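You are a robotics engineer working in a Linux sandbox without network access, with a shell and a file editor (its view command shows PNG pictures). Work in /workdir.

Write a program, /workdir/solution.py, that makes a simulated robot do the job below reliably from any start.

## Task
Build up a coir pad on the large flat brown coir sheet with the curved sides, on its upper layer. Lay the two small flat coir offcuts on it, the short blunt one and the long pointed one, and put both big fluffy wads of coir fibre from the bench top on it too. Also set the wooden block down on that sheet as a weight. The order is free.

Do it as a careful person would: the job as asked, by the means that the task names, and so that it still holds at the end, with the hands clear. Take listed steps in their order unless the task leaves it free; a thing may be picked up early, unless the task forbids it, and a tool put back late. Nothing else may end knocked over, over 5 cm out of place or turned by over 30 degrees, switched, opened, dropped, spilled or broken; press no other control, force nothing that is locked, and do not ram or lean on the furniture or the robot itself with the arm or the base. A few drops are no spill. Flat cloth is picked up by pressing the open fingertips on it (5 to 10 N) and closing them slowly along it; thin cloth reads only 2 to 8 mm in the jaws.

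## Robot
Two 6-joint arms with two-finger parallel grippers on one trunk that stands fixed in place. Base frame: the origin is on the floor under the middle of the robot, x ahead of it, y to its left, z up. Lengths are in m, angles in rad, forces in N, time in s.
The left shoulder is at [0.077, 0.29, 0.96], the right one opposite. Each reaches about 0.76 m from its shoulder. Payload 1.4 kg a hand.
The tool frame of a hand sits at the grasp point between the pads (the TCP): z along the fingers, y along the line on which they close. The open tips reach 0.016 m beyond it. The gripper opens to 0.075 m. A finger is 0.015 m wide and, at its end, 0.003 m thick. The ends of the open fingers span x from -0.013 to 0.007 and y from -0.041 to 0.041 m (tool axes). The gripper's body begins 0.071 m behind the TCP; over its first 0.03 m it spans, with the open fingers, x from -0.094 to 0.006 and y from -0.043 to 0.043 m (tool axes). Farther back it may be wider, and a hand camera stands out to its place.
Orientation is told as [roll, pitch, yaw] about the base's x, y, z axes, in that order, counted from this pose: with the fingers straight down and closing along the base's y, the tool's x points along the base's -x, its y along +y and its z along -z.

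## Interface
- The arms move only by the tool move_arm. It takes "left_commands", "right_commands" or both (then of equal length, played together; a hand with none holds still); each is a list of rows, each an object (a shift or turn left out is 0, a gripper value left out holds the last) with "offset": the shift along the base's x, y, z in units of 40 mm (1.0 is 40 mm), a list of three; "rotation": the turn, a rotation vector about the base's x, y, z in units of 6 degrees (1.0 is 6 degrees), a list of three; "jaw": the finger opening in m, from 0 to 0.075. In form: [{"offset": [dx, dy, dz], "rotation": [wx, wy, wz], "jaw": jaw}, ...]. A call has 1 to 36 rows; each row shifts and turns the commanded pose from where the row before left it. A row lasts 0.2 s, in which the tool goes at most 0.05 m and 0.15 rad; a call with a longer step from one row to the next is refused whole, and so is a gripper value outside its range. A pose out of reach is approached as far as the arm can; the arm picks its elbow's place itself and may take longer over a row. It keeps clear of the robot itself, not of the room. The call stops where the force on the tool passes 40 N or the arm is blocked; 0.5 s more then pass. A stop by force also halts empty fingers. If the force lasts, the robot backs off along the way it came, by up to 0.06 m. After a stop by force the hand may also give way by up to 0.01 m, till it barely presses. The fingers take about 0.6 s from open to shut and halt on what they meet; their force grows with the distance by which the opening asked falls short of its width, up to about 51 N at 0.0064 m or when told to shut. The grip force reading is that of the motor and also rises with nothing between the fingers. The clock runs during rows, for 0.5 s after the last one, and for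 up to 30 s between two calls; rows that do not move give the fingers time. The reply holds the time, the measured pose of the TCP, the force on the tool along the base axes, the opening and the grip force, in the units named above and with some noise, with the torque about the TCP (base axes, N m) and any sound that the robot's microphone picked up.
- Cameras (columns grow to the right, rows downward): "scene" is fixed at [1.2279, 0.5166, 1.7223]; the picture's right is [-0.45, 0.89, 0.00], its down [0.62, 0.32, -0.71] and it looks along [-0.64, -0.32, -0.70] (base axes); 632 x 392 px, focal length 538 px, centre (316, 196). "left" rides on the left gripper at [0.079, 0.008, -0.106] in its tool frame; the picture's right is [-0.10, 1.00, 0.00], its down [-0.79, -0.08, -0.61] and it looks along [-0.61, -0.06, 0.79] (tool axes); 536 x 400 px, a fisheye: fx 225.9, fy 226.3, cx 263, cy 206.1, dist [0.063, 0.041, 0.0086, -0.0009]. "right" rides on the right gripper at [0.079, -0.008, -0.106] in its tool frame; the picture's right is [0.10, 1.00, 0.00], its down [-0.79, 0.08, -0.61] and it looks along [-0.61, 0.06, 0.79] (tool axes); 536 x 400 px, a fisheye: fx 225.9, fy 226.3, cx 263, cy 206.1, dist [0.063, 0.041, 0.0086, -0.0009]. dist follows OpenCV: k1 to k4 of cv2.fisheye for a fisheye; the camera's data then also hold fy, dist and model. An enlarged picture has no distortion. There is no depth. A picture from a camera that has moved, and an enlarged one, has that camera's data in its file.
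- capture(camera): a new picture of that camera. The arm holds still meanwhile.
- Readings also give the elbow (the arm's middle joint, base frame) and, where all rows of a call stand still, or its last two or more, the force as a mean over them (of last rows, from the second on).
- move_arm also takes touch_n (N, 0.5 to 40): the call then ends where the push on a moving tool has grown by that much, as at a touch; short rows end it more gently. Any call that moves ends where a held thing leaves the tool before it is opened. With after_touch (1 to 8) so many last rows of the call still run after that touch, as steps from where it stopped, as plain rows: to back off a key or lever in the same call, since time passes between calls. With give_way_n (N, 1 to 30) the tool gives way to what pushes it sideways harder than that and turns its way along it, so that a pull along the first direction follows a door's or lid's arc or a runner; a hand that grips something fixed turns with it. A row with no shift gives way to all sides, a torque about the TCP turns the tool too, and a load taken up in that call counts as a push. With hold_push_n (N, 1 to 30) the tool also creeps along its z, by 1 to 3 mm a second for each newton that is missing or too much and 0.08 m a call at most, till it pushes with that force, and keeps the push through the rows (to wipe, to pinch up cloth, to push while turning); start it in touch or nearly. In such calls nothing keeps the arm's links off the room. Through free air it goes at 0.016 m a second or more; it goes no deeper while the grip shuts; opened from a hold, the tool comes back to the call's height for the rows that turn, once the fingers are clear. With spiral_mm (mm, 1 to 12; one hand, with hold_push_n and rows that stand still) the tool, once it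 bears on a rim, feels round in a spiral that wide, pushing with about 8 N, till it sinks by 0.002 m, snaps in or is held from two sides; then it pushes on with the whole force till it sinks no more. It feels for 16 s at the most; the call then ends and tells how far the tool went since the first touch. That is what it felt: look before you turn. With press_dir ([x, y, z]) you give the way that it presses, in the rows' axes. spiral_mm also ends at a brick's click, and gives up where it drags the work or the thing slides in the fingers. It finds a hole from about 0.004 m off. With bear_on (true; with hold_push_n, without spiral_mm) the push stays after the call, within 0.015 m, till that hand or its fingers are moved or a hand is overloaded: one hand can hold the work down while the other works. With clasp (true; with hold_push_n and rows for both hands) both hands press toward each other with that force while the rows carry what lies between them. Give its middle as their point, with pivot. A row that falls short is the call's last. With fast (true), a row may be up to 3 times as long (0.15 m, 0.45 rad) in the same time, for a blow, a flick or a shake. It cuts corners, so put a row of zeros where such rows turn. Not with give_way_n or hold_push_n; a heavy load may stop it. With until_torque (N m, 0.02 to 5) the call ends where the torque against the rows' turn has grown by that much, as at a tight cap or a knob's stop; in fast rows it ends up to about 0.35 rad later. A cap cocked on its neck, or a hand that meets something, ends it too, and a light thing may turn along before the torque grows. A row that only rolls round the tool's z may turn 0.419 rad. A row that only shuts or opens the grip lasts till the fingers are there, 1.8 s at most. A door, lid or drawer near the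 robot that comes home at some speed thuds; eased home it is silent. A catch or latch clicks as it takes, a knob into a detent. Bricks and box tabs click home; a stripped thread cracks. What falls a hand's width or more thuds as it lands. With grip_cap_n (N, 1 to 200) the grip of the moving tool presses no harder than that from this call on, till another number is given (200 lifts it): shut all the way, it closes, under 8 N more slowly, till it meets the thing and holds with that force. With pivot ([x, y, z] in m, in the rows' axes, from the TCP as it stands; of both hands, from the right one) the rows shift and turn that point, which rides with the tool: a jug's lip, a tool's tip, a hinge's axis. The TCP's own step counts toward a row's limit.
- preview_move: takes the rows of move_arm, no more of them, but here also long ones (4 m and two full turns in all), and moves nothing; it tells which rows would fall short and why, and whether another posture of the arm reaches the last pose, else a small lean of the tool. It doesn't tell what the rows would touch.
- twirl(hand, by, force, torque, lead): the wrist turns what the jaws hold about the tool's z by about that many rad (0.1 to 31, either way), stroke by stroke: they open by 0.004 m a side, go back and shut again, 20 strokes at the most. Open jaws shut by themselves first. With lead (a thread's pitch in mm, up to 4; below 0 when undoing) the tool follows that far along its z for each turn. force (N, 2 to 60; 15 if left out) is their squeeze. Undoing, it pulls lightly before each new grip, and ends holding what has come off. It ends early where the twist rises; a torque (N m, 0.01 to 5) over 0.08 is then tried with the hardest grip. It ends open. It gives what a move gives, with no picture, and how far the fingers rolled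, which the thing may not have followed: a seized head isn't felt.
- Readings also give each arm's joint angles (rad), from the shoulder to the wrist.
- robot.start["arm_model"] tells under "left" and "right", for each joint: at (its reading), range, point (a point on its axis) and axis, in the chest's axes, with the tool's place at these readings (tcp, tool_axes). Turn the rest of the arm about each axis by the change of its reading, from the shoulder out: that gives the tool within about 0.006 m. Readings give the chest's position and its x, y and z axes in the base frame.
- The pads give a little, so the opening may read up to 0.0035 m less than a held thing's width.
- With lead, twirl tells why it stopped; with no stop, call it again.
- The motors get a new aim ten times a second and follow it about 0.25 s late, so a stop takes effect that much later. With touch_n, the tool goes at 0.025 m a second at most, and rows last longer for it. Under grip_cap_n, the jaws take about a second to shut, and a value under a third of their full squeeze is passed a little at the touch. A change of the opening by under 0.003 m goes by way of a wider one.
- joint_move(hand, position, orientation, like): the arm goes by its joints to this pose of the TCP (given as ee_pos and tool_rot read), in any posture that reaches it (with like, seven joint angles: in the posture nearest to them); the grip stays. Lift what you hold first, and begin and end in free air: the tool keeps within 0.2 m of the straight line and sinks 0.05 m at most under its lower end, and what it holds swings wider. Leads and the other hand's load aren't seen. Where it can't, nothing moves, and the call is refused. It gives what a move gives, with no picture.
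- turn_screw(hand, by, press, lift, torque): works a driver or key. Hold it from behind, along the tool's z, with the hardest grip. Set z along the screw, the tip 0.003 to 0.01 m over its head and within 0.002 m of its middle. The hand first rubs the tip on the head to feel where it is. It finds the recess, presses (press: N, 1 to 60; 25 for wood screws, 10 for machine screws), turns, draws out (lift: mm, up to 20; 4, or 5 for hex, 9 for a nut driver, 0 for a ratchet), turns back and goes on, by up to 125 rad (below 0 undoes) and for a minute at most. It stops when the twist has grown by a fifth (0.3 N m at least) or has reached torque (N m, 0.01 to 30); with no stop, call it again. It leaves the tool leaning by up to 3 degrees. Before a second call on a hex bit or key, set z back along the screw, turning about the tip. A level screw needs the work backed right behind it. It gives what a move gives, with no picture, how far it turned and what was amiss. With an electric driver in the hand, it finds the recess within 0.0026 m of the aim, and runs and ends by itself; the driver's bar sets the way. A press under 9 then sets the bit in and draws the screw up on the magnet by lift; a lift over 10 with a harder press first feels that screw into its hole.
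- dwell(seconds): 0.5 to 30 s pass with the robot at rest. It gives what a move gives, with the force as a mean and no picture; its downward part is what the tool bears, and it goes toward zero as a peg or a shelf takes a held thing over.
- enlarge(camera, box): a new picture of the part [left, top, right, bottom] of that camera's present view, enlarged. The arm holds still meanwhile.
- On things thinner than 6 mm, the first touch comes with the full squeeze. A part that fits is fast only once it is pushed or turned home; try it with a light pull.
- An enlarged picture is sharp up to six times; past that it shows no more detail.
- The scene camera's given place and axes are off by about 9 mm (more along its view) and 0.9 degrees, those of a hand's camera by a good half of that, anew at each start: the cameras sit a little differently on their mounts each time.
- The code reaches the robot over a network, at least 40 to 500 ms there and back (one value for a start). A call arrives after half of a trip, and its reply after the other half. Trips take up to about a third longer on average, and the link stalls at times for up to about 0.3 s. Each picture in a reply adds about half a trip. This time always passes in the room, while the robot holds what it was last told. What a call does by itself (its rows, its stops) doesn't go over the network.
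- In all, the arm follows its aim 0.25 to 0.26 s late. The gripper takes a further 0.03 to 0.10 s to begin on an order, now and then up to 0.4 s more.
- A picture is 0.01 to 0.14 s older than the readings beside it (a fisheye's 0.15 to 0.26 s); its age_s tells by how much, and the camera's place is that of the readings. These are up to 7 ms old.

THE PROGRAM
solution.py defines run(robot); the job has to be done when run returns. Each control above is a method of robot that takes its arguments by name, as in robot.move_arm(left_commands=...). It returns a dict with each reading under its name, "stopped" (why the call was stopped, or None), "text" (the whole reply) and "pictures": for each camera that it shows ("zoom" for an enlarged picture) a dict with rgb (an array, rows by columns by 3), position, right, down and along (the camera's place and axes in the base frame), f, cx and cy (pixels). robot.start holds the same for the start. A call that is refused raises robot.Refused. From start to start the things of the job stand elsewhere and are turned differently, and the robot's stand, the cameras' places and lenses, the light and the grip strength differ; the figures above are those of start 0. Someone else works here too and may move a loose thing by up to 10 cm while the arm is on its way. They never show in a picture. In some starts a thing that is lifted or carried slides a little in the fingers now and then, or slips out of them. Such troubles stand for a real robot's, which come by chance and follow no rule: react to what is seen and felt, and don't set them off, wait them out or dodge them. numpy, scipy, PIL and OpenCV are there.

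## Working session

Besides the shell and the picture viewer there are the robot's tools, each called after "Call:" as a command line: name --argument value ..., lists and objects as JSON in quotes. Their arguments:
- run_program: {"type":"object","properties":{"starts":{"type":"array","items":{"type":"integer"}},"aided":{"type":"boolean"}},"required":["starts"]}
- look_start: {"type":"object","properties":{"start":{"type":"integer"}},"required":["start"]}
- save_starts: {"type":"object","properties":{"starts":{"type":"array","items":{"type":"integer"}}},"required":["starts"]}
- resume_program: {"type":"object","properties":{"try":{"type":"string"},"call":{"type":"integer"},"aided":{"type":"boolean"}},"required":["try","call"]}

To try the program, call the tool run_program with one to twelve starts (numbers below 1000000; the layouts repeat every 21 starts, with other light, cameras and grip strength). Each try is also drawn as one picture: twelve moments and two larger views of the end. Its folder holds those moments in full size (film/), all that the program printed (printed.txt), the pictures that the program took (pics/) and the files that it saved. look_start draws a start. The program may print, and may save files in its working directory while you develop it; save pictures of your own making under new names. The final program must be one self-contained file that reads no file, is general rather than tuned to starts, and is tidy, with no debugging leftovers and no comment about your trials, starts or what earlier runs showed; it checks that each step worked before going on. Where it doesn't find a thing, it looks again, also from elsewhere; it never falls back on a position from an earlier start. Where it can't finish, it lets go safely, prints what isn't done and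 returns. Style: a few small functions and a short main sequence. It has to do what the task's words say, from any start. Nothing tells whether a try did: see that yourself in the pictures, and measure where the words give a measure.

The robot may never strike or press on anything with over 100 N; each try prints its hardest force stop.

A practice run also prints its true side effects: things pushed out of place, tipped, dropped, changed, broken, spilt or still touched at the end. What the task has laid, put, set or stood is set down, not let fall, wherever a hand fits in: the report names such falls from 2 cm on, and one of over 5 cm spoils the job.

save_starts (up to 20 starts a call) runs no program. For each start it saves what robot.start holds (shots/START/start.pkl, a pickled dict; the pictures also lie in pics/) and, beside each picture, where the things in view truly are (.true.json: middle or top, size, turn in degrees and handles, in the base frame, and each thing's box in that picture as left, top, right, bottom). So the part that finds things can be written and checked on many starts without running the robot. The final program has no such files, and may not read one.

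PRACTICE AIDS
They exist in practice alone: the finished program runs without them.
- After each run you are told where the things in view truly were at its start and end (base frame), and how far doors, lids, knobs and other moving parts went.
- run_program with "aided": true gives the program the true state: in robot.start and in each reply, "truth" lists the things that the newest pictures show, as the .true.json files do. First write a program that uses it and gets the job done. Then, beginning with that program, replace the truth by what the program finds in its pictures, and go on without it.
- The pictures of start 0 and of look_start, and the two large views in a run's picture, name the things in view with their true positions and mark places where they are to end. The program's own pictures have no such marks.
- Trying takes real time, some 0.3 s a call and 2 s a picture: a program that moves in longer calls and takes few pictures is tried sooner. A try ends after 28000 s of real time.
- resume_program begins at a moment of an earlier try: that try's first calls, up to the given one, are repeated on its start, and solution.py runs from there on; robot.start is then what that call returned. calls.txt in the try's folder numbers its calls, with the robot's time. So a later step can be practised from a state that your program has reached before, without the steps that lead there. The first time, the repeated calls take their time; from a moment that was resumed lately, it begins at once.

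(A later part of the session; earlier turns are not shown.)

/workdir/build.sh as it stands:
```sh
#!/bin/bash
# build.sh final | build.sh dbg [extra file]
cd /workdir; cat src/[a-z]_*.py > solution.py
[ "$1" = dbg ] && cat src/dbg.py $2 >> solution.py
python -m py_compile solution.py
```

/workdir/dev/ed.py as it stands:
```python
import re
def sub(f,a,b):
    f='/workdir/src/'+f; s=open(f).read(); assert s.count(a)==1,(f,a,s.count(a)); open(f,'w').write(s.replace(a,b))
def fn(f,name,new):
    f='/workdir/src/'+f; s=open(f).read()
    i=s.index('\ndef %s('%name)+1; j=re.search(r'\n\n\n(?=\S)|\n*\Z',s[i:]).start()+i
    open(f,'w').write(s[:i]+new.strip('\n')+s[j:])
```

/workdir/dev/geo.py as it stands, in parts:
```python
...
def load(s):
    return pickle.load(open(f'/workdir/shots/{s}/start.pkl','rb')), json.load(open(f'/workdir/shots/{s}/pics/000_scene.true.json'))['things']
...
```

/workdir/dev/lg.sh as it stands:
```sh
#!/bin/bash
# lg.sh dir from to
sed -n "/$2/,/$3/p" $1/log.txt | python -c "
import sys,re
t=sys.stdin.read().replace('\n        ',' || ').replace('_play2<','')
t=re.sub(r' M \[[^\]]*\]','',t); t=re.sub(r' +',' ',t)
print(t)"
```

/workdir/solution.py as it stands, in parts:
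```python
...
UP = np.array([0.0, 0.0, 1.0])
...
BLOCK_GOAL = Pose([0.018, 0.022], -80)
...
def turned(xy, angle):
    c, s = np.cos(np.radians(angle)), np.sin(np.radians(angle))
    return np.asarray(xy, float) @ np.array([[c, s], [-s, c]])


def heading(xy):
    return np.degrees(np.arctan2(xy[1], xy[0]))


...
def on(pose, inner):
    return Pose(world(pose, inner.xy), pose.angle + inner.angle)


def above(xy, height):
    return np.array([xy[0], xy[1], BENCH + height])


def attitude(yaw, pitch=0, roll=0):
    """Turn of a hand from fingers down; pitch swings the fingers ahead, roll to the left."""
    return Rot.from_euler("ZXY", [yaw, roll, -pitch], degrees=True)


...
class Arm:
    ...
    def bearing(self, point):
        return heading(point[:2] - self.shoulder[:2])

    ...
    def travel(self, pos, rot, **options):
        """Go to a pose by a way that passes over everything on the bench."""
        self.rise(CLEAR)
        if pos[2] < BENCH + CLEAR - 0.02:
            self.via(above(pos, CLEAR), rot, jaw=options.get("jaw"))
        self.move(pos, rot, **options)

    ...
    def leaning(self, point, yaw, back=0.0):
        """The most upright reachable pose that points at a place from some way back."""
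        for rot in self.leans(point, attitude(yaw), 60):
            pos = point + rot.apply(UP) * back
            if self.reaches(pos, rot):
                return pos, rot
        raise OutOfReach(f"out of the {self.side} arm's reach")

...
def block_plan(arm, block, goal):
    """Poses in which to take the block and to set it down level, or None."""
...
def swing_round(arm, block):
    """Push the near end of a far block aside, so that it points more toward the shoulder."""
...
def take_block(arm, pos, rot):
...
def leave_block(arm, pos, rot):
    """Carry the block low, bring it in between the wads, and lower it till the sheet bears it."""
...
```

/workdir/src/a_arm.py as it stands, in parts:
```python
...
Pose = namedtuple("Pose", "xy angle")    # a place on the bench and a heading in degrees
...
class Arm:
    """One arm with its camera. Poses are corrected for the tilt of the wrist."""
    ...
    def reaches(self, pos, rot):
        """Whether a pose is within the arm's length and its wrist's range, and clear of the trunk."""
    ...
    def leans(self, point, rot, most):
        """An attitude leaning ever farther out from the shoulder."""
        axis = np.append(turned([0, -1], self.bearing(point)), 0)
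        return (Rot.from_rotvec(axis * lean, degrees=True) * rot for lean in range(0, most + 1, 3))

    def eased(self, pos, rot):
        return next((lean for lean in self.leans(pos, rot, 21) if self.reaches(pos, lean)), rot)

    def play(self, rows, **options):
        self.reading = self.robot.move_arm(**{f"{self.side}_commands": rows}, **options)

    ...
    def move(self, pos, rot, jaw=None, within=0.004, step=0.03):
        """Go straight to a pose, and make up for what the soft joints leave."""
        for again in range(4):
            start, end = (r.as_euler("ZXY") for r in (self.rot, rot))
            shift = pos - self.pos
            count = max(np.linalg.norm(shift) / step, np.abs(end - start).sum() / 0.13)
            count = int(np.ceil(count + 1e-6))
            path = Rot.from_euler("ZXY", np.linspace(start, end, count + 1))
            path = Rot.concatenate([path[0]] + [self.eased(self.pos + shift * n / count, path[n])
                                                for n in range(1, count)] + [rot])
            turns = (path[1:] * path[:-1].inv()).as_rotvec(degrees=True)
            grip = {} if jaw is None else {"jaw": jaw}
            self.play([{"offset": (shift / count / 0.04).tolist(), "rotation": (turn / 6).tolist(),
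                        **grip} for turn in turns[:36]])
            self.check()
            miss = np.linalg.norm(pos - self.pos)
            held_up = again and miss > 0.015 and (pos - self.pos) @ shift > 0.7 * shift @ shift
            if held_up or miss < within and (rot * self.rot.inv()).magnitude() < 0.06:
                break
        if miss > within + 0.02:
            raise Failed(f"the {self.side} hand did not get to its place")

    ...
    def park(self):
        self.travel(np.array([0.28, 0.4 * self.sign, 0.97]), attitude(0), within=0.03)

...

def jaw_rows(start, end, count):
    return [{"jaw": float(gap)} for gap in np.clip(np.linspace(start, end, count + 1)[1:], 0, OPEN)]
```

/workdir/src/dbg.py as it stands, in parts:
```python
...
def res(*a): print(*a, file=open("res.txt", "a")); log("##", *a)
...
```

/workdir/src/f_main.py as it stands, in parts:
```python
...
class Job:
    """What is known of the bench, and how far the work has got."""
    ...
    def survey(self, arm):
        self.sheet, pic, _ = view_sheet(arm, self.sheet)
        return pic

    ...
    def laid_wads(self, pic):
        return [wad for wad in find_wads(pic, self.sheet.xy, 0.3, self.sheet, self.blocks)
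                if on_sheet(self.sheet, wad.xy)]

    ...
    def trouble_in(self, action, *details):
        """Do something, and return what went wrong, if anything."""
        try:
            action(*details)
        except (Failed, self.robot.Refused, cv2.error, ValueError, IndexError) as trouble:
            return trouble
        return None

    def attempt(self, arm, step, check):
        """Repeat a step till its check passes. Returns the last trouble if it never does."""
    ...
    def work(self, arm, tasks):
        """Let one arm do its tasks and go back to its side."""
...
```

```bash
cd /workdir/dev; cat skip.py; python - <<'EOF'
from ed import *
sub('a_arm.py','''            grip = {} if jaw is None else {"jaw": jaw}
            self.play([{"offset": (shift / count / 0.04).tolist(), "rotation": (turn / 6).tolist(),
                        **grip} for turn in turns[:36]])
''','''            self.play([row for turn in turns for row in short_rows(shift / count, turn, jaw)][:36])
''')
sub('a_arm.py','''def jaw_rows(start''','''def short_rows(shift, turn, jaw):
    """A step, split into as many rows as its turn needs."""
    count = int(np.linalg.norm(turn) / 8) + 1
    row = {"offset": (shift / count / 0.04).tolist(), "rotation": (turn / count / 6).tolist()}
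    return [row if jaw is None else dict(row, jaw=jaw)] * count


def jaw_rows(start''')
sub('a_arm.py','''        return next((lean for lean in self.leans(pos, rot, 21) if self.reaches(pos, lean)), rot)
''','''        leans = self.leans(pos, rot, 21 if self.load else 45)
        return next((lean for lean in leans if self.reaches(pos, lean)), rot)
''')
EOF
cat > /workdir/dev/x10.py <<'EOF'
def run(robot):
    left, right, job = Arm(robot, "left"), Arm(robot, "right"), Job(robot)
    job.trouble_in(right.park)
    job.work(left, [("the first wad", 1, put_wad, check_wad),
                    ("the second wad", 2, put_wad, check_wad),
                    ("the block", 1, set_block, check_block),
                    ("the whole pad", 1, mend_pad, check_pad)])
EOF
cd ..; ./build.sh dbg dev/x10.py; cd /tmp; python /tmp/sw.py
```

```text
SKIP+=["offcut","block"]
13 True
103 False
-13 True
-17 True
14 [0.085 0.085 0.086 0.086 0.087 0.087 0.088 0.088 0.089 0.089 0.09  0.09  0.091 0.091]Traceback (most recent call last):
  File "/tmp/sw.py", line 20, in <module>
    a.travel(*a.leaning(above(b.xy,0),a.bearing(b.xy)-60,0.17))
    ~~~~~~~~^^^^^^^^^^^^^^^^^^^^^^^^^^^^^^^^^^^^^^^^^^^^^^^^^^^
  File "/workdir/solution.py", line 198, in travel
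    self.move(pos, rot, **options)
    ~~~~~~~~~^^^^^^^^^^^^^^^^^^^^^
  File "/workdir/solution.py", line 177, in move
    self.play([row for turn in turns for row in short_rows(shift / count, turn, jaw)][:36])
    ~~~~~~~~~^^^^^^^^^^^^^^^^^^^^^^^^^^^^^^^^^^^^^^^^^^^^^^^^^^^^^^^^^^^^^^^^^^^^^^^^^^^^^^
  File "/workdir/solution.py", line 1158, in _play2
    log(h[0], who, len(rows), "t", r["time_s"], mm(self.pos), np.round(self.rot.as_euler("ZXY", degrees=True), 1), "F", r[h + "_wrist_force"], "M", r[h + "_moment"], "g", r[h + "_finger_gap"], r[h + "_grasp_force"], (r["stopped"] or "")[:90], "REACH" if "out of reach" in r["text"] else "", brief(self))
                                   ~^^^^^^^^^^
KeyError: 'time_s'
```

Call:
run_program --starts '[213]' --aided true

```text
start 213: the program ran to its end; ended at 212 s after 113 calls; force stops 0; side effects: none; picture: runs/052_start213/film.png
truly, at the start (base frame, m): narrow coir offcut middle [0.43, -0.3, 0.751], its own corners [[0.388, -0.295, 0.751], [0.4, -0.327, 0.751], [0.468, -0.303, 0.751], [0.464, -0.276, 0.751]], 100% lying open; pale coir ply middle [0.465, -0.079, 0.752], its own corners [[0.296, -0.015, 0.752], [0.299, -0.114, 0.752], [0.632, -0.176, 0.752], [0.637, 0.007, 0.752]], 100% lying open; pointed coir offcut middle [0.317, -0.232, 0.751], its own corners [[0.239, -0.234, 0.751], [0.239, -0.24, 0.751], [0.397, -0.233, 0.751], [0.392, -0.204, 0.751]], 100% lying open; coir wad middle [0.433, 0.113, 0.77]; coir wad middle [0.601, 0.132, 0.763]; wooden pressing block middle [0.632, 0.28, 0.77], turned 106.0 degrees; long coir sheet middle [0.475, -0.079, 0.751], its own corners [[0.276, -0.014, 0.751], [0.278, -0.114, 0.751], [0.672, -0.176, 0.751], [0.679, 0.004, 0.751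]], 100% lying open; stapler arm middle [0.395, 0.548, 0.788], turned to -0.0 degrees (shut 0.0, open 5.0); black stapler middle [0.395, 0.55, 0.77], turned -82.0 degrees
truly, at the end (base frame, m): narrow coir offcut middle [0.43, -0.3, 0.751], its own corners [[0.388, -0.295, 0.751], [0.4, -0.327, 0.751], [0.468, -0.303, 0.751], [0.464, -0.276, 0.751]], 100% lying open; pale coir ply middle [0.468, -0.083, 0.752], its own corners [[0.298, -0.023, 0.752], [0.302, -0.122, 0.752], [0.636, -0.178, 0.752], [0.639, 0.006, 0.752]], 100% lying open; pointed coir offcut middle [0.317, -0.232, 0.751], its own corners [[0.239, -0.234, 0.751], [0.239, -0.24, 0.751], [0.397, -0.233, 0.751], [0.392, -0.204, 0.751]], 100% lying open; coir wad middle [0.395, -0.058, 0.772]; coir wad middle [0.603, -0.078, 0.765]; wooden pressing block middle [0.499, -0.074, 0.772], turned 99.0 degrees; stapler arm middle [0.395, 0.548, 0.788], turned to -0.0 degrees (shut 0.0, open 5.0); black stapler middle [0.395, 0.55, 0.77], turned -82.0 degrees; plywood glue board middle [0.57, 0.535, 0.754], turned -90.0 degrees; wooden stirring stick middle [0.56, 0.635, 0.753], turned 2.0 degrees; long coir sheet middle [0.478, -0.083, 0.751], its own corners [[0.278, -0.022, 0.751], [0.281, -0.122, 0.751], [0.676, -0.177, 0.751], [0.68, 0.004, 0.751]], 100% lying open
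truly, parts that move: stapler arm turns from 0 (shut) to 5 (open) degrees: -0 at the start, -0 to -0 on the way, -0 at the end
```

```bash
cd /workdir; cat runs/052_start213/res.txt; dev/lg.sh runs/052_start213 '## put_wad2' '## set_block' | cut -c1-230
```

```text
   calib left mount 4,-1,-6 sag [0.3 2.6 1.4] lift -4
   grip 0.012 443,150,773 [ -8. -26. -25.]
   release 0.0117 393,-34,790 [  0. -23. -21.]
put_wad1 tries 1 t 89.8 p9 ply 468,-83 1 | poi -153,-147,-1 1.00 | nar -41,-216,-1 1.00 | wad -73,26,20 | wad 136,213,11 | blo 169,361,18 y106 t0
   grip 0.0115 590,108,774 [-21.  25. -25.]
   release 0.0041 557,-86,792 [-79.  22. -25.]
put_wad2 tries 1 t 157.2 p14 ply 468,-83 1 | poi -154,-146,-1 1.00 | nar -42,-216,-1 1.00 | wad -73,26,20 | wad 135,2,13 | blo 171,360,18 y106 t0
   grip 0.0584 628,288,776 [-71.   7. -24.]
   release 0.058 495,-73,777 [-79.   1. -25.]
set_block1 tries 1 t 203.3 p18 ply 468,-83 1 | poi -154,-146,-1 1.00 | nar -42,-216,-1 1.00 | wad -73,26,20 | wad 135,2,13 | blo 31,8,20 y99 t0
mend_pad1 tries 1 t 206.6 p19 ply 468,-83 1 | poi -154,-146,-1 1.00 | nar -42,-216,-1 1.00 | wad -73,26,20 | wad 135,2,13 | blo 31,8,20 y99 t0
## put_wad2 tries 1 t 157.2 p14 ply 468,-83 1 | poi -154,-146,-1 1.00 | nar -42,-216,-1 1.00 | wad -73,26,20 | wad 135,2,13 | blo 171,360,18 y106 t0
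l move<travel<look 7 t 160.0 509,326,994 [-90.1 6.2 -1.2] F [-10.9, 0.1, -5.2] g 0.075 0.0 || ply 468,-83 1 | wooden p 632,280,770 low 750 0
picture 15 _picture2<look<search
l move<travel<look 6 t 164.1 580,288,915 [-61.2 12.8 -6.1] F [3.4, 0.3, 0.9] g 0.075 0.0 || ply 468,-83 1 | wooden p 632,280,770 low 750 0
picture 16 _picture2<look<home_in
l move<via<travel 5 t 167.8 627,284,859 [-69.4 10.4 -24.7] F [-7.9, -1.0, 0.2] g 0.075 0.1 || ply 468,-83 1 | wooden p 632,280,770 low 750 0
l move<travel<set_block 2 t 169.3 632,286,829 [-70.9 8.8 -24.5] F [-15.7, -1.2, -1.0] g 0.075 0.2 || ply 468,-83 1 | wooden p 632,280,770 low 750 0
l move<travel<set_block 1 t 170.5 630,286,827 [-70.9 8. -24.2] F [-14.3, -1.1, 0.2] g 0.075 0.0 || ply 468,-83 1 | wooden p 632,280,770 low 750 0
picture 17 _picture2<block_offset<set_block
l move<take_block<set_block 1 t 173.3 632,288,818 [-70.7 8.2 -24.2] F [-0.5, 0.3, 1.9] g 0.075 0.0 || ply 468,-83 1 | wooden p 632,280,770 low 750 0
l move<take_block<set_block 4 t 175.1 631,288,782 [-70.8 7.9 -24.1] F [3.6, -1.0, 1.6] g 0.075 0.1 || ply 468,-83 1 | wooden p 632,280,770 low 750 0
l move<take_block<set_block 1 t 176.2 628,286,776 [-71. 7.4 -23.8] F [12.1, 0.3, 0.7] g 0.075 0.1 || ply 468,-83 1 | wooden p 632,280,770 low 750 0
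l grip<_grip2<take_block 3 t 177.8 628,288,776 [-70.7 7.3 -23.9] F [-2.9, -1.0, 0.7] g 0.0584 60.0 || ply 468,-83 1 | wooden p 629,279,772 low 750 4
## grip 0.0584 628,288,776 [-71. 7. -24.]
l move<leave_block<set_block 3 t 179.3 620,288,791 [-70.7 5.2 -23.2] F [5.1, 0.0, -3.4] g 0.0582 58.8 || ply 468,-83 1 | wooden p 621,279,786 low 764 3
l move<leave_block<set_block 2 t 180.5 627,288,807 [-70.8 6.7 -23.2] F [-2.8, -0.6, -4.4] g 0.0582 58.5 || ply 468,-83 1 | wooden p 628,280,802 low 779 4
l move<via<leave_block 16 t 184.6 474,35,812 [-78.4 1.8 -22.9] F [2.4, -0.7, -3.5] g 0.0582 58.4 || ply 468,-83 1 | wooden p 476,32,807 low 786 1
l move<leave_block<set_block 6 t 186.6 497,-69,822 [-78.4 1.7 -24.8] F [2.0, -1.1, -2.6] g 0.0582 58.4 || ply 468,-83 1 | wooden p 500,-71,816 low 795 1
l move<leave_block<set_block 1 t 187.7 491,-67,811 [-78.5 0. -23.4] F [5.3, -3.4, -0.7] g 0.0582 57.9 || ply 468,-83 1 | wooden p 494,-68,805 low 783 3
l move<leave_block<set_block 3 t 189.1 490,-67,786 [-78.7 -0.1 -24. ] F [2.8, -2.3, -0.8] g 0.0582 58.6 || ply 468,-83 1 | wooden p 493,-69,780 low 759 3
l press<leave_block<set_block 14 t 192.7 495,-73,777 [-78.8 1.1 -25.3] F [-7.2, 5.5, 4.6] g 0.058 57.3 || ply 468,-83 1 | wooden p 498,-74,772 low 752 1
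## release 0.058 495,-73,777 [-79. 1. -25.]
l release<_release2<leave_block 8 t 196.8 496,-72,778 [-78.7 1.2 -25.4] F [0.9, 0.5, -0.2] g 0.075 0.0 || ply 468,-83 1 | wooden p 499,-74,772 low 752 0
l move<via<rise 6 t 198.9 490,-69,832 [-78.6 1.3 -26.2] F [-4.7, 2.5, -3.2] g 0.075 0.1 || ply 468,-83 1 | wooden p 499,-74,772 low 752 0
l move<via<rise 2 t 200.1 496,-72,861 [-78.7 3.2 -28. ] F [8.0, -5.8, -0.7] g 0.075 0.1 || ply 468,-83 1 | wooden p 499,-74,772 low 752 0
l move<travel<look 5 t 201.9 419,-50,966 [-89.4 12.2 -13.6] F [4.0, -3.1, 2.0] g 0.075 0.1 || ply 468,-83 1 | coir wad 395,-58,772 low 766 
picture 18 _picture2<look<view_sheet
## set_block1 tries 1 t 203.3 p18 ply 468,-83 1 | poi -154,-146,-1 1.00 | nar -42,-216,-1 1.00 | wad -73,26,20 | wad 135,2,13 | blo 31,8,20 y99 t0
```

```bash
cd /workdir; cat > dev/x11.py <<'EOF'
def run(robot):
    left, job = Arm(robot, "left"), Job(robot)
    left.reading = robot.dwell(seconds=0.5)
    left.mount, left.sag, left.lift = np.array([4, -1, -6]) / 1000, np.radians([0.3, 2.6, 1.4]), -0.004
    job.sheet = Pose(np.array([0.468, -0.083]), 0)
    job.wads = job.laid_wads(job.survey(left))
    print(job.attempt(left, set_block, check_block))
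    print(job.attempt(left, mend_pad, check_pad))
    left.park()
EOF
./build.sh dbg dev/x11.py
```

```text
(no output)
```

Call:
resume_program --try "051_start213" --call 203 --aided true

```text
start 213: the program ran to its end; ended at 476 s after 61 calls; force stops 0; side effects: none; picture: runs/053_start213/film.png
truly, at the start (base frame, m): narrow coir offcut middle [0.43, -0.3, 0.751], its own corners [[0.388, -0.295, 0.751], [0.4, -0.327, 0.751], [0.468, -0.303, 0.751], [0.464, -0.276, 0.751]], 100% lying open; pale coir ply middle [0.465, -0.079, 0.752], its own corners [[0.296, -0.015, 0.752], [0.299, -0.114, 0.752], [0.632, -0.176, 0.752], [0.637, 0.007, 0.752]], 100% lying open; pointed coir offcut middle [0.317, -0.232, 0.751], its own corners [[0.239, -0.234, 0.751], [0.239, -0.24, 0.751], [0.397, -0.233, 0.751], [0.392, -0.204, 0.751]], 100% lying open; coir wad middle [0.433, 0.113, 0.77]; coir wad middle [0.601, 0.132, 0.763]; wooden pressing block middle [0.632, 0.28, 0.77], turned 106.0 degrees; long coir sheet middle [0.475, -0.079, 0.751], its own corners [[0.276, -0.014, 0.751], [0.278, -0.114, 0.751], [0.672, -0.176, 0.751], [0.679, 0.004, 0.751]], 100% lying open; stapler arm middle [0.395, 0.548, 0.788], turned to -0.0 degrees (shut 0.0, open 5.0); black stapler middle [0.395, 0.55, 0.77], turned -82.0 degrees
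truly, at the end (base frame, m): narrow coir offcut middle [0.353, -0.08, 0.757], its own corners [[0.34, -0.117, 0.756], [0.373, -0.112, 0.755], [0.363, -0.045, 0.753], [0.337, -0.045, 0.758]], 100% lying open; pale coir ply middle [0.467, -0.084, 0.752], its own corners [[0.298, -0.022, 0.752], [0.301, -0.121, 0.752], [0.635, -0.18, 0.752], [0.638, 0.004, 0.752]], 100% lying open; pointed coir offcut middle [0.452, -0.128, 0.757], its own corners [[0.38, -0.103, 0.758], [0.377, -0.108, 0.758], [0.523, -0.158, 0.761], [0.529, -0.129, 0.761]], 100% lying open; coir wad middle [0.396, -0.059, 0.775]; coir wad middle [0.591, -0.089, 0.765]; wooden pressing block middle [0.488, -0.074, 0.773], turned 100.0 degrees; stapler arm middle [0.395, 0.548, 0.788], turned to -0.0 degrees (shut 0.0, open 5.0); black stapler middle [0.395, 0.55, 0.77], turned -82.0 degrees; plywood glue board middle [0.57, 0.535, 0.754], turned -90.0 degrees; wooden stirring stick middle [0.56, 0.635, 0.753], turned 2.0 degrees; long coir sheet middle [0.477, -0.084, 0.751], its own corners [[0.278, -0.021, 0.751], [0.28, -0.121, 0.751], [0.675, -0.179, 0.751], [0.68, 0.001, 0.751]], 100% lying open
truly, parts that move: stapler arm turns from 0 (shut) to 5 (open) degrees: -0 at the start, -0 to -0 on the way, -0 at the end
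None
None
```

```bash
cd /workdir; cat runs/053_start213/res.txt; dev/lg.sh runs/053_start213 'picture 1 ' '## grip' | cut -c1-230
```

```text
   FAILED p3 set_block<trouble_in<attempt<_attempt2<run it is out of reach
   FAILED p4 check_block<trouble_in<attempt<_attempt2<run it is not to be seen on the sheet
   grip 0.0603 653,266,785 [-63.  12. -24.]
   release 0.0575 485,-74,788 [-79.   1. -26.]
set_block1 tries 2 t 467.4 p8 ply 467,-84 1 | poi -15,-44,5 1.00 | nar -114,5,5 1.00 | wad -71,26,23 | wad 124,-6,13 | blo 21,10,21 y100 t1
mend_pad1 tries 1 t 470.6 p9 ply 467,-84 1 | poi -15,-44,5 1.00 | nar -114,5,5 1.00 | wad -71,26,23 | wad 124,-6,13 | blo 21,10,21 y100 t1
picture 1 _picture2<look<view_sheet
l move<travel<look 13 t 376.1 511,328,990 [-89.5 4.5 -1.4] F [-9.8, -0.6, -3.8] g 0.0747 0.0 || ply 467,-84 1 | wooden p 720,253,770 low 750 0
picture 2 _picture2<look<search
l move<travel<look 9 t 380.7 633,268,902 [-60.9 23.8 -12.6] F [4.9, -0.4, 1.3] g 0.0747 0.2 || ply 467,-84 1 | wooden p 720,253,770 low 750 0
picture 3 _picture2<look<home_in
l move<via<travel 32 t 390.2 753,294,863 [ 90.9 -41.4 -2. ] F [-14.6, 0.4, 0.8] g 0.0 46.0 || ply 467,-84 1 | wooden p 720,253,770 low 750 0
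l move<via<travel 2 t 391.4 750,289,842 [ 91.9 -43.4 1.6] F [13.4, 1.1, -2.4] g 0.0 45.9 || ply 467,-84 1 | wooden p 720,253,770 low 750 0
l move<travel<swing_round 3 t 393.0 755,294,799 [ 92.1 -46.4 1.7] F [10.1, 0.4, -2.2] g 0.0 46.3 || ply 467,-84 1 | wooden p 720,253,770 low 750 0
l move<travel<swing_round 1 t 394.2 756,294,790 [ 91.5 -46.5 1.6] F [-12.6, -0.4, 4.9] g 0.0 45.6 || ply 467,-84 1 | wooden p 720,253,770 low 750 0
l move<travel<swing_round 1 t 395.3 757,294,789 [ 91.8 -46.4 1.9] F [4.2, -0.5, 2.5] g 0.0 45.9 || ply 467,-84 1 | wooden p 720,253,770 low 750 0
l move<travel<swing_round 1 t 396.3 759,294,788 [ 91.7 -47.7 1.9] F [8.4, -0.3, 3.8] g 0.0 45.7 || ply 467,-84 1 | wooden p 720,253,770 low 750 0
l move<swing_round<set_block 6 t 398.4 731,300,785 [ 92.4 -38.6 2.2] F [10.0, -0.6, 1.6] g 0.0 45.8 || ply 467,-84 1 | wooden p 695,257,770 low 750 0
l move<swing_round<set_block 2 t 399.6 722,303,784 [ 91.6 -36.3 1.1] F [4.4, -1.0, 4.8] g 0.0 45.7 || ply 467,-84 1 | wooden p 688,259,770 low 750 0
l move<swing_round<set_block 5 t 401.5 691,304,781 [ 91.5 -27.8 0.2] F [13.5, 1.2, 3.1] g 0.0 45.7 || ply 467,-84 1 | wooden p 661,261,770 low 750 0
l move<swing_round<set_block 2 t 402.7 685,301,780 [ 91.4 -26.5 0.3] F [10.0, 1.2, 3.9] g 0.0 45.9 || ply 467,-84 1 | wooden p 656,260,770 low 750 0
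l move<swing_round<set_block 5 t 404.7 699,305,772 [ 90.1 -31.2 -0.9] F [-11.7, -1.4, 5.8] g 0.0 46.0 || ply 467,-84 1 | wooden p 656,260,770 low 750 0
l move<swing_round<set_block 3 t 406.1 709,305,768 [ 90.5 -33.6 -0.1] F [-5.5, -0.2, 3.1] g 0.0 45.8 || ply 467,-84 1 | wooden p 656,260,770 low 750 0
l move<swing_round<set_block 3 t 407.6 713,305,769 [ 90.9 -34. 0.3] F [-8.1, -0.2, 1.7] g 0.0 45.8 || ply 467,-84 1 | wooden p 656,260,770 low 750 0
l move<swing_round<set_block 2 t 408.9 718,305,772 [ 91.2 -35.4 0.4] F [1.7, 0.6, -1.0] g 0.0 45.9 || ply 467,-84 1 | wooden p 656,260,770 low 750 0
l move<via<rise 3 t 410.3 717,305,852 [ 91.1 -35.1 0.3] F [3.0, 0.3, -3.1] g 0.0 45.8 || ply 467,-84 1 | wooden p 656,260,770 low 750 0
## FAILED p3 set_block<trouble_in<attempt<_attempt2<run it is out of reach
l move<travel<look 33 t 415.3 541,98,928 [-15.9 -10.7 -14.5] F [-3.1, 1.4, -1.1] g 0.075 0.1 REACH || ply 467,-84 1 | coir wad 591,-89,765 low 756 
l move<travel<look 14 t 418.9 416,-44,954 [-89.4 9.8 -11.9] F [6.9, -5.9, 3.4] g 0.075 0.0 || ply 467,-84 1 | coir wad 397,-61,775 low 764 
picture 4 _picture2<look<view_sheet
## FAILED p4 check_block<trouble_in<attempt<_attempt2<run it is not to be seen on the sheet
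l move<travel<look 13 t 424.6 513,324,997 [-90.7 6.3 -2.3] F [-0.3, -0.8, 0.2] g 0.075 0.2 || ply 467,-84 1 | wooden p 656,260,770 low 750 0
picture 5 _picture2<look<search
l move<travel<look 7 t 428.8 594,270,912 [-62.5 15.2 -7.4] F [-13.7, 2.8, -2.3] g 0.075 0.0 || ply 467,-84 1 | wooden p 656,260,770 low 750 0
picture 6 _picture2<look<home_in
l move<via<travel 3 t 432.3 652,262,859 [-61.8 15. -25.3] F [-6.9, -1.3, 0.8] g 0.075 0.0 || ply 467,-84 1 | wooden p 656,260,770 low 750 0
l move<travel<set_block 1 t 433.4 653,264,833 [-63.5 12.7 -24.6] F [-5.4, -0.3, 0.3] g 0.075 0.1 || ply 467,-84 1 | wooden p 656,260,770 low 750 0
l move<travel<set_block 1 t 434.4 652,265,828 [-63.4 11.9 -24. ] F [-14.6, -0.9, -0.4] g 0.075 0.1 || ply 467,-84 1 | wooden p 656,260,770 low 750 0
picture 7 _picture2<block_offset<set_block
l move<take_block<set_block 1 t 437.4 653,267,821 [-63.4 11.9 -24.1] F [-11.3, -0.4, 1.2] g 0.075 0.1 || ply 467,-84 1 | wooden p 656,260,770 low 750 0
l move<take_block<set_block 4 t 439.1 654,266,785 [-63.4 11.9 -24.1] F [-3.6, 0.5, 1.4] g 0.075 0.2 || ply 467,-84 1 | wooden p 656,260,770 low 750 0
l move<take_block<set_block 1 t 440.1 653,267,782 [-63.5 11.8 -24. ] F [7.0, -0.1, 1.2] g 0.075 0.0 || ply 467,-84 1 | wooden p 656,260,770 low 750 0
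l grip<_grip2<take_block 3 t 441.8 653,266,785 [-63.5 12. -24.2] F [-7.0, 0.0, 1.6] g 0.0603 59.4 || ply 467,-84 1 | wooden p 656,259,772 low 750 4
## grip 0.0603 653,266,785 [-63. 12. -24.]
l move<leave_block<set_block 3 t 443.2 642,266,796 [-63.8 9.4 -22.7] F [-12.9, 0.1, -2.2] g 0.0591 52.9 || ply 467,-84 1 | wooden p 645,260,781 low 758 4
l move<leave_block<set_block 3 t 444.7 655,267,818 [-63.3 12. -23.9] F [2.8, -0.4, -2.6] g 0.0591 53.4 || ply 467,-84 1 | wooden p 658,260,802 low 778 7
l move<via<leave_block 16 t 448.7 465,36,816 [-78.4 1.1 -23.3] F [6.1, -2.7, -2.9] g 0.0591 53.3 || ply 467,-84 1 | wooden p 466,34,802 low 779 4
l move<leave_block<set_block 6 t 451.3 484,-67,829 [-79.1 1.1 -24.6] F [-6.7, 5.5, -1.2] g 0.0575 60.2 || ply 467,-84 1 | wooden p 487,-68,813 low 792 1
l move<leave_block<set_block 1 t 452.3 482,-66,818 [-78.9 0.2 -23.7] F [-13.0, 10.1, -1.4] g 0.0575 60.1 || ply 467,-84 1 | wooden p 485,-66,802 low 781 1
l move<leave_block<set_block 3 t 453.8 482,-69,800 [-79.1 0.3 -23.9] F [-2.5, 2.5, -0.5] g 0.0575 59.6 || ply 467,-84 1 | wooden p 485,-69,784 low 763 1
l press<leave_block<set_block 14 t 457.4 485,-74,788 [-79.4 0.7 -25.6] F [2.9, -1.5, 3.5] g 0.0575 59.6 || ply 467,-84 1 | wooden p 488,-75,773 low 752 1
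## release 0.0575 485,-74,788 [-79. 1. -26.]
l release<_release2<leave_block 8 t 460.9 485,-74,789 [-79.3 0.6 -25.6] F [-0.8, 0.0, 0.3] g 0.0745 0.0 || ply 467,-84 1 | wooden p 488,-74,773 low 752 1
l move<via<rise 5 t 462.8 483,-72,837 [-79.2 1.9 -27.1] F [2.5, -1.3, -0.9] g 0.0745 0.1 || ply 467,-84 1 | wooden p 488,-74,773 low 752 1
l move<via<rise 2 t 464.0 483,-72,858 [-79.2 2.4 -27.5] F [1.8, -0.7, -0.3] g 0.0745 0.1 || ply 467,-84 1 | wooden p 488,-74,773 low 752 1
l move<travel<look 5 t 466.0 417,-50,961 [-89.3 11.5 -12.6] F [-3.9, 5.4, -3.9] g 0.0745 0.1 || ply 467,-84 1 | coir wad 396,-59,775 low 767 
picture 8 _picture2<look<view_sheet
## set_block1 tries 2 t 467.4 p8 ply 467,-84 1 | poi -15,-44,5 1.00 | nar -114,5,5 1.00 | wad -71,26,23 | wad 124,-6,13 | blo 21,10,21 y100 t1
l move<travel<look 1 t 469.3 416,-47,962 [-88.7 13.3 -12.9] F [9.1, -9.6, 3.7] g 0.0745 0.0 || ply 467,-84 1 | coir wad 396,-59,775 low 767 
picture 9 _picture2<look<view_sheet
## mend_pad1 tries 1 t 470.6 p9 ply 467,-84 1 | poi -15,-44,5 1.00 | nar -114,5,5 1.00 | wad -71,26,23 | wad 124,-6,13 | blo 21,10,21 y100 t1
l move<travel<park 16 t 475.6 279,398,976 [-0.2 1.6 -0.4] F [-4.9, -3.3, -3.6] g 0.0745 0.1 || ply 467,-84 1 | coir wad 396,-59,775 low 767 
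```

```bash
cd /workdir; ./build.sh final; cat > /tmp/fz.py <<'EOF'
import sys, json, collections; sys.path.insert(0,'/workdir')
from solution import *
class R:
    class Refused(Exception): pass
    def __init__(s,pos,rot,side='left'):
        s.side=side; s.p=np.array(pos); s.r=rot; s.start=s.rd(); s.bad=0; s.n=0; s.mx=0
    def rd(s): return {s.side+'_ee_pos':s.p.copy(),s.side+'_tool_rot':s.r.as_euler('xyz'),s.side+'_finger_gap':0.058,'stopped':None}
    def move_arm(s,**k):
        rows=k[s.side+'_commands']; assert 1<=len(rows)<=36
        for r in rows:
            t=np.radians(np.array(r.get('rotation',[0,0,0]))*6); o=np.array(r.get('offset',[0,0,0]))*0.04
            assert np.linalg.norm(t)<0.149 and np.linalg.norm(o)<0.05
            s.p=s.p+o; s.r=Rot.from_rotvec(t)*s.r; s.n+=1; s.bad+=not s.arm.reaches(s.p,s.r)
        return s.rd()
rng=np.random.default_rng(0); C=collections.Counter()
for L in range(21):
    T=json.load(open(f'/workdir/shots/{L}/pics/000_scene.true.json'))['things']
    b=[o for o in T if 'pressing block' in o['name']][0]; ply=[o for o in T if 'coir ply' in o['name']][0]
    c=np.array(ply['own_corners']); sheet=Pose(np.array(ply['centre'][:2]),heading(c[2]+c[3]-c[0]-c[1])+3.4)
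    goal=on(sheet,BLOCK_GOAL); out=[]
    for k in range(12):
        xy=np.array(b['centre'][:2])+turned([0.1,0],30*k); blk=Pose(xy,b['yaw']+rng.uniform(-10,10))
        r=R([0.3,0.3,0.95],attitude(0)); a=r.arm=Arm(r,'left')
        try:
            a.travel(*a.leaning(above(xy,0),a.bearing(xy)-60,0.17)); r.bad=0
            plan=block_plan(a,blk,goal)
            if plan:
                (pos,rot),put=plan; a.travel(pos+UP*0.045,rot); take_block(a,pos,rot); leave_block(a,*put); res='p%d'%r.bad
            else: swing_round(a,blk); res='S%d'%r.bad
        except Failed as e: res='FAIL(%.2f,%.2f)'%tuple(xy)
        out.append(res); C[res[0]]+=1
    print(L,b['centre'][:2],b['yaw'],' '.join(out))
print(C)
EOF
cd /tmp; time python fz.py
```

```text
0 [0.641, 0.409] -167.0 S0 S0 p0 p0 p0 p0 p0 p0 p0 p0 p0 S0
1 [0.53, 0.337] 116.0 p0 p0 p0 p0 p0 p0 p0 p0 p0 p0 p0 p0
2 [0.453, 0.349] 103.0 p0 p0 p0 p0 p0 p0 p0 p0 p0 p0 p0 p0
3 [0.632, 0.28] 106.0 S0 S0 S0 S0 p0 p0 p0 p0 p0 p0 S0 S0
4 [0.405, 0.329] -95.0 p0 p0 p0 p0 p0 p0 p0 p0 p0 p0 p0 p0
5 [0.346, 0.391] 0.0 p0 p0 p0 p0 S0 S1 S3 S5 S0 p0 p0 p0
6 [0.633, 0.322] -40.0 S0 S0 p0 p0 p0 p0 p0 p0 p0 p0 p0 p0
7 [0.669, 0.301] 47.0 S0 S0 S0 p0 p0 p0 p0 p0 p0 S0 S0 S0
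8 [0.456, 0.347] 159.0 p0 p0 p0 p0 p0 p0 p0 p0 p0 p0 p0 p0
9 [0.737, 0.218] -137.0 FAIL(0.84,0.22) FAIL(0.82,0.27) FAIL(0.79,0.30) S0 p0 p0 p0 p0 S0 S0 FAIL(0.79,0.13) FAIL(0.82,0.17)
10 [0.599, 0.202] -108.0 S0 S0 S0 p0 p0 p0 p0 p0 p0 S0 S0 S0
11 [0.563, 0.332] -6.0 p0 p0 p0 p0 p0 p0 p0 p0 p0 p0 p0 p0
12 [0.477, 0.357] -114.0 p0 p0 p0 p0 p0 p0 p0 p0 p0 p0 p0 p0
13 [0.486, 0.295] -170.0 p0 p0 p0 p0 p0 p0 p0 p0 p0 p0 p0 p0
14 [0.44, 0.368] 14.0 p0 p0 p0 p0 p0 p0 p0 p0 p0 p0 p0 p0
15 [0.591, 0.273] 85.0 S0 S0 p0 p0 p0 p0 p0 p0 p0 p0 S0 S0
16 [0.466, 0.346] -60.0 p0 p0 p0 p0 p0 p0 p0 p0 p0 p0 p0 p0
17 [0.534, 0.305] -136.0 p0 p0 p0 p0 p0 p0 p0 p0 p0 p0 p0 p0
18 [0.449, 0.395] -57.0 p0 p0 p0 p0 p0 p0 p0 p0 p0 p0 p0 p0
19 [0.558, 0.373] 89.0 S0 S0 p0 p0 p0 p0 p0 p0 p0 p0 p0 S0
20 [0.382, 0.316] -8.0 p0 p0 p0 p0 p0 S0 S0 S0 p0 p0 p0 p0
Counter({'p': 206, 'S': 41, 'F': 5})
real	0m5.767s
user	0m5.839s
sys	0m0.052s
```

```bash
cd /workdir; ./build.sh final; cp solution.py dev/final_v3.py; wc -l solution.py; awk 'length>110' solution.py; grep -n 'truth\|open(\|pickle' solution.py; python -m pyflakes solution.py 2>&1 | head; diff dev/final_v2.py solution.py
```

```text
1132 solution.py
python3.13: No module named pyflakes
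152c152,153
<         return next((lean for lean in self.leans(pos, rot, 21) if self.reaches(pos, lean)), rot)
---
>         leans = self.leans(pos, rot, 21 if self.load else 45)
>         return next((lean for lean in leans if self.reaches(pos, lean)), rot)
176,178c177
<             grip = {} if jaw is None else {"jaw": jaw}
<             self.play([{"offset": (shift / count / 0.04).tolist(), "rotation": (turn / 6).tolist(),
<                         **grip} for turn in turns[:36]])
---
>             self.play([row for turn in turns for row in short_rows(shift / count, turn, jaw)][:36])
245a245,251
> 
> 
> def short_rows(shift, turn, jaw):
>     """A step, split into as many rows as its turn needs."""
>     count = int(np.linalg.norm(turn) / 8) + 1
>     row = {"offset": (shift / count / 0.04).tolist(), "rotation": (turn / count / 6).tolist()}
>     return [row if jaw is None else dict(row, jaw=jaw)] * count
```

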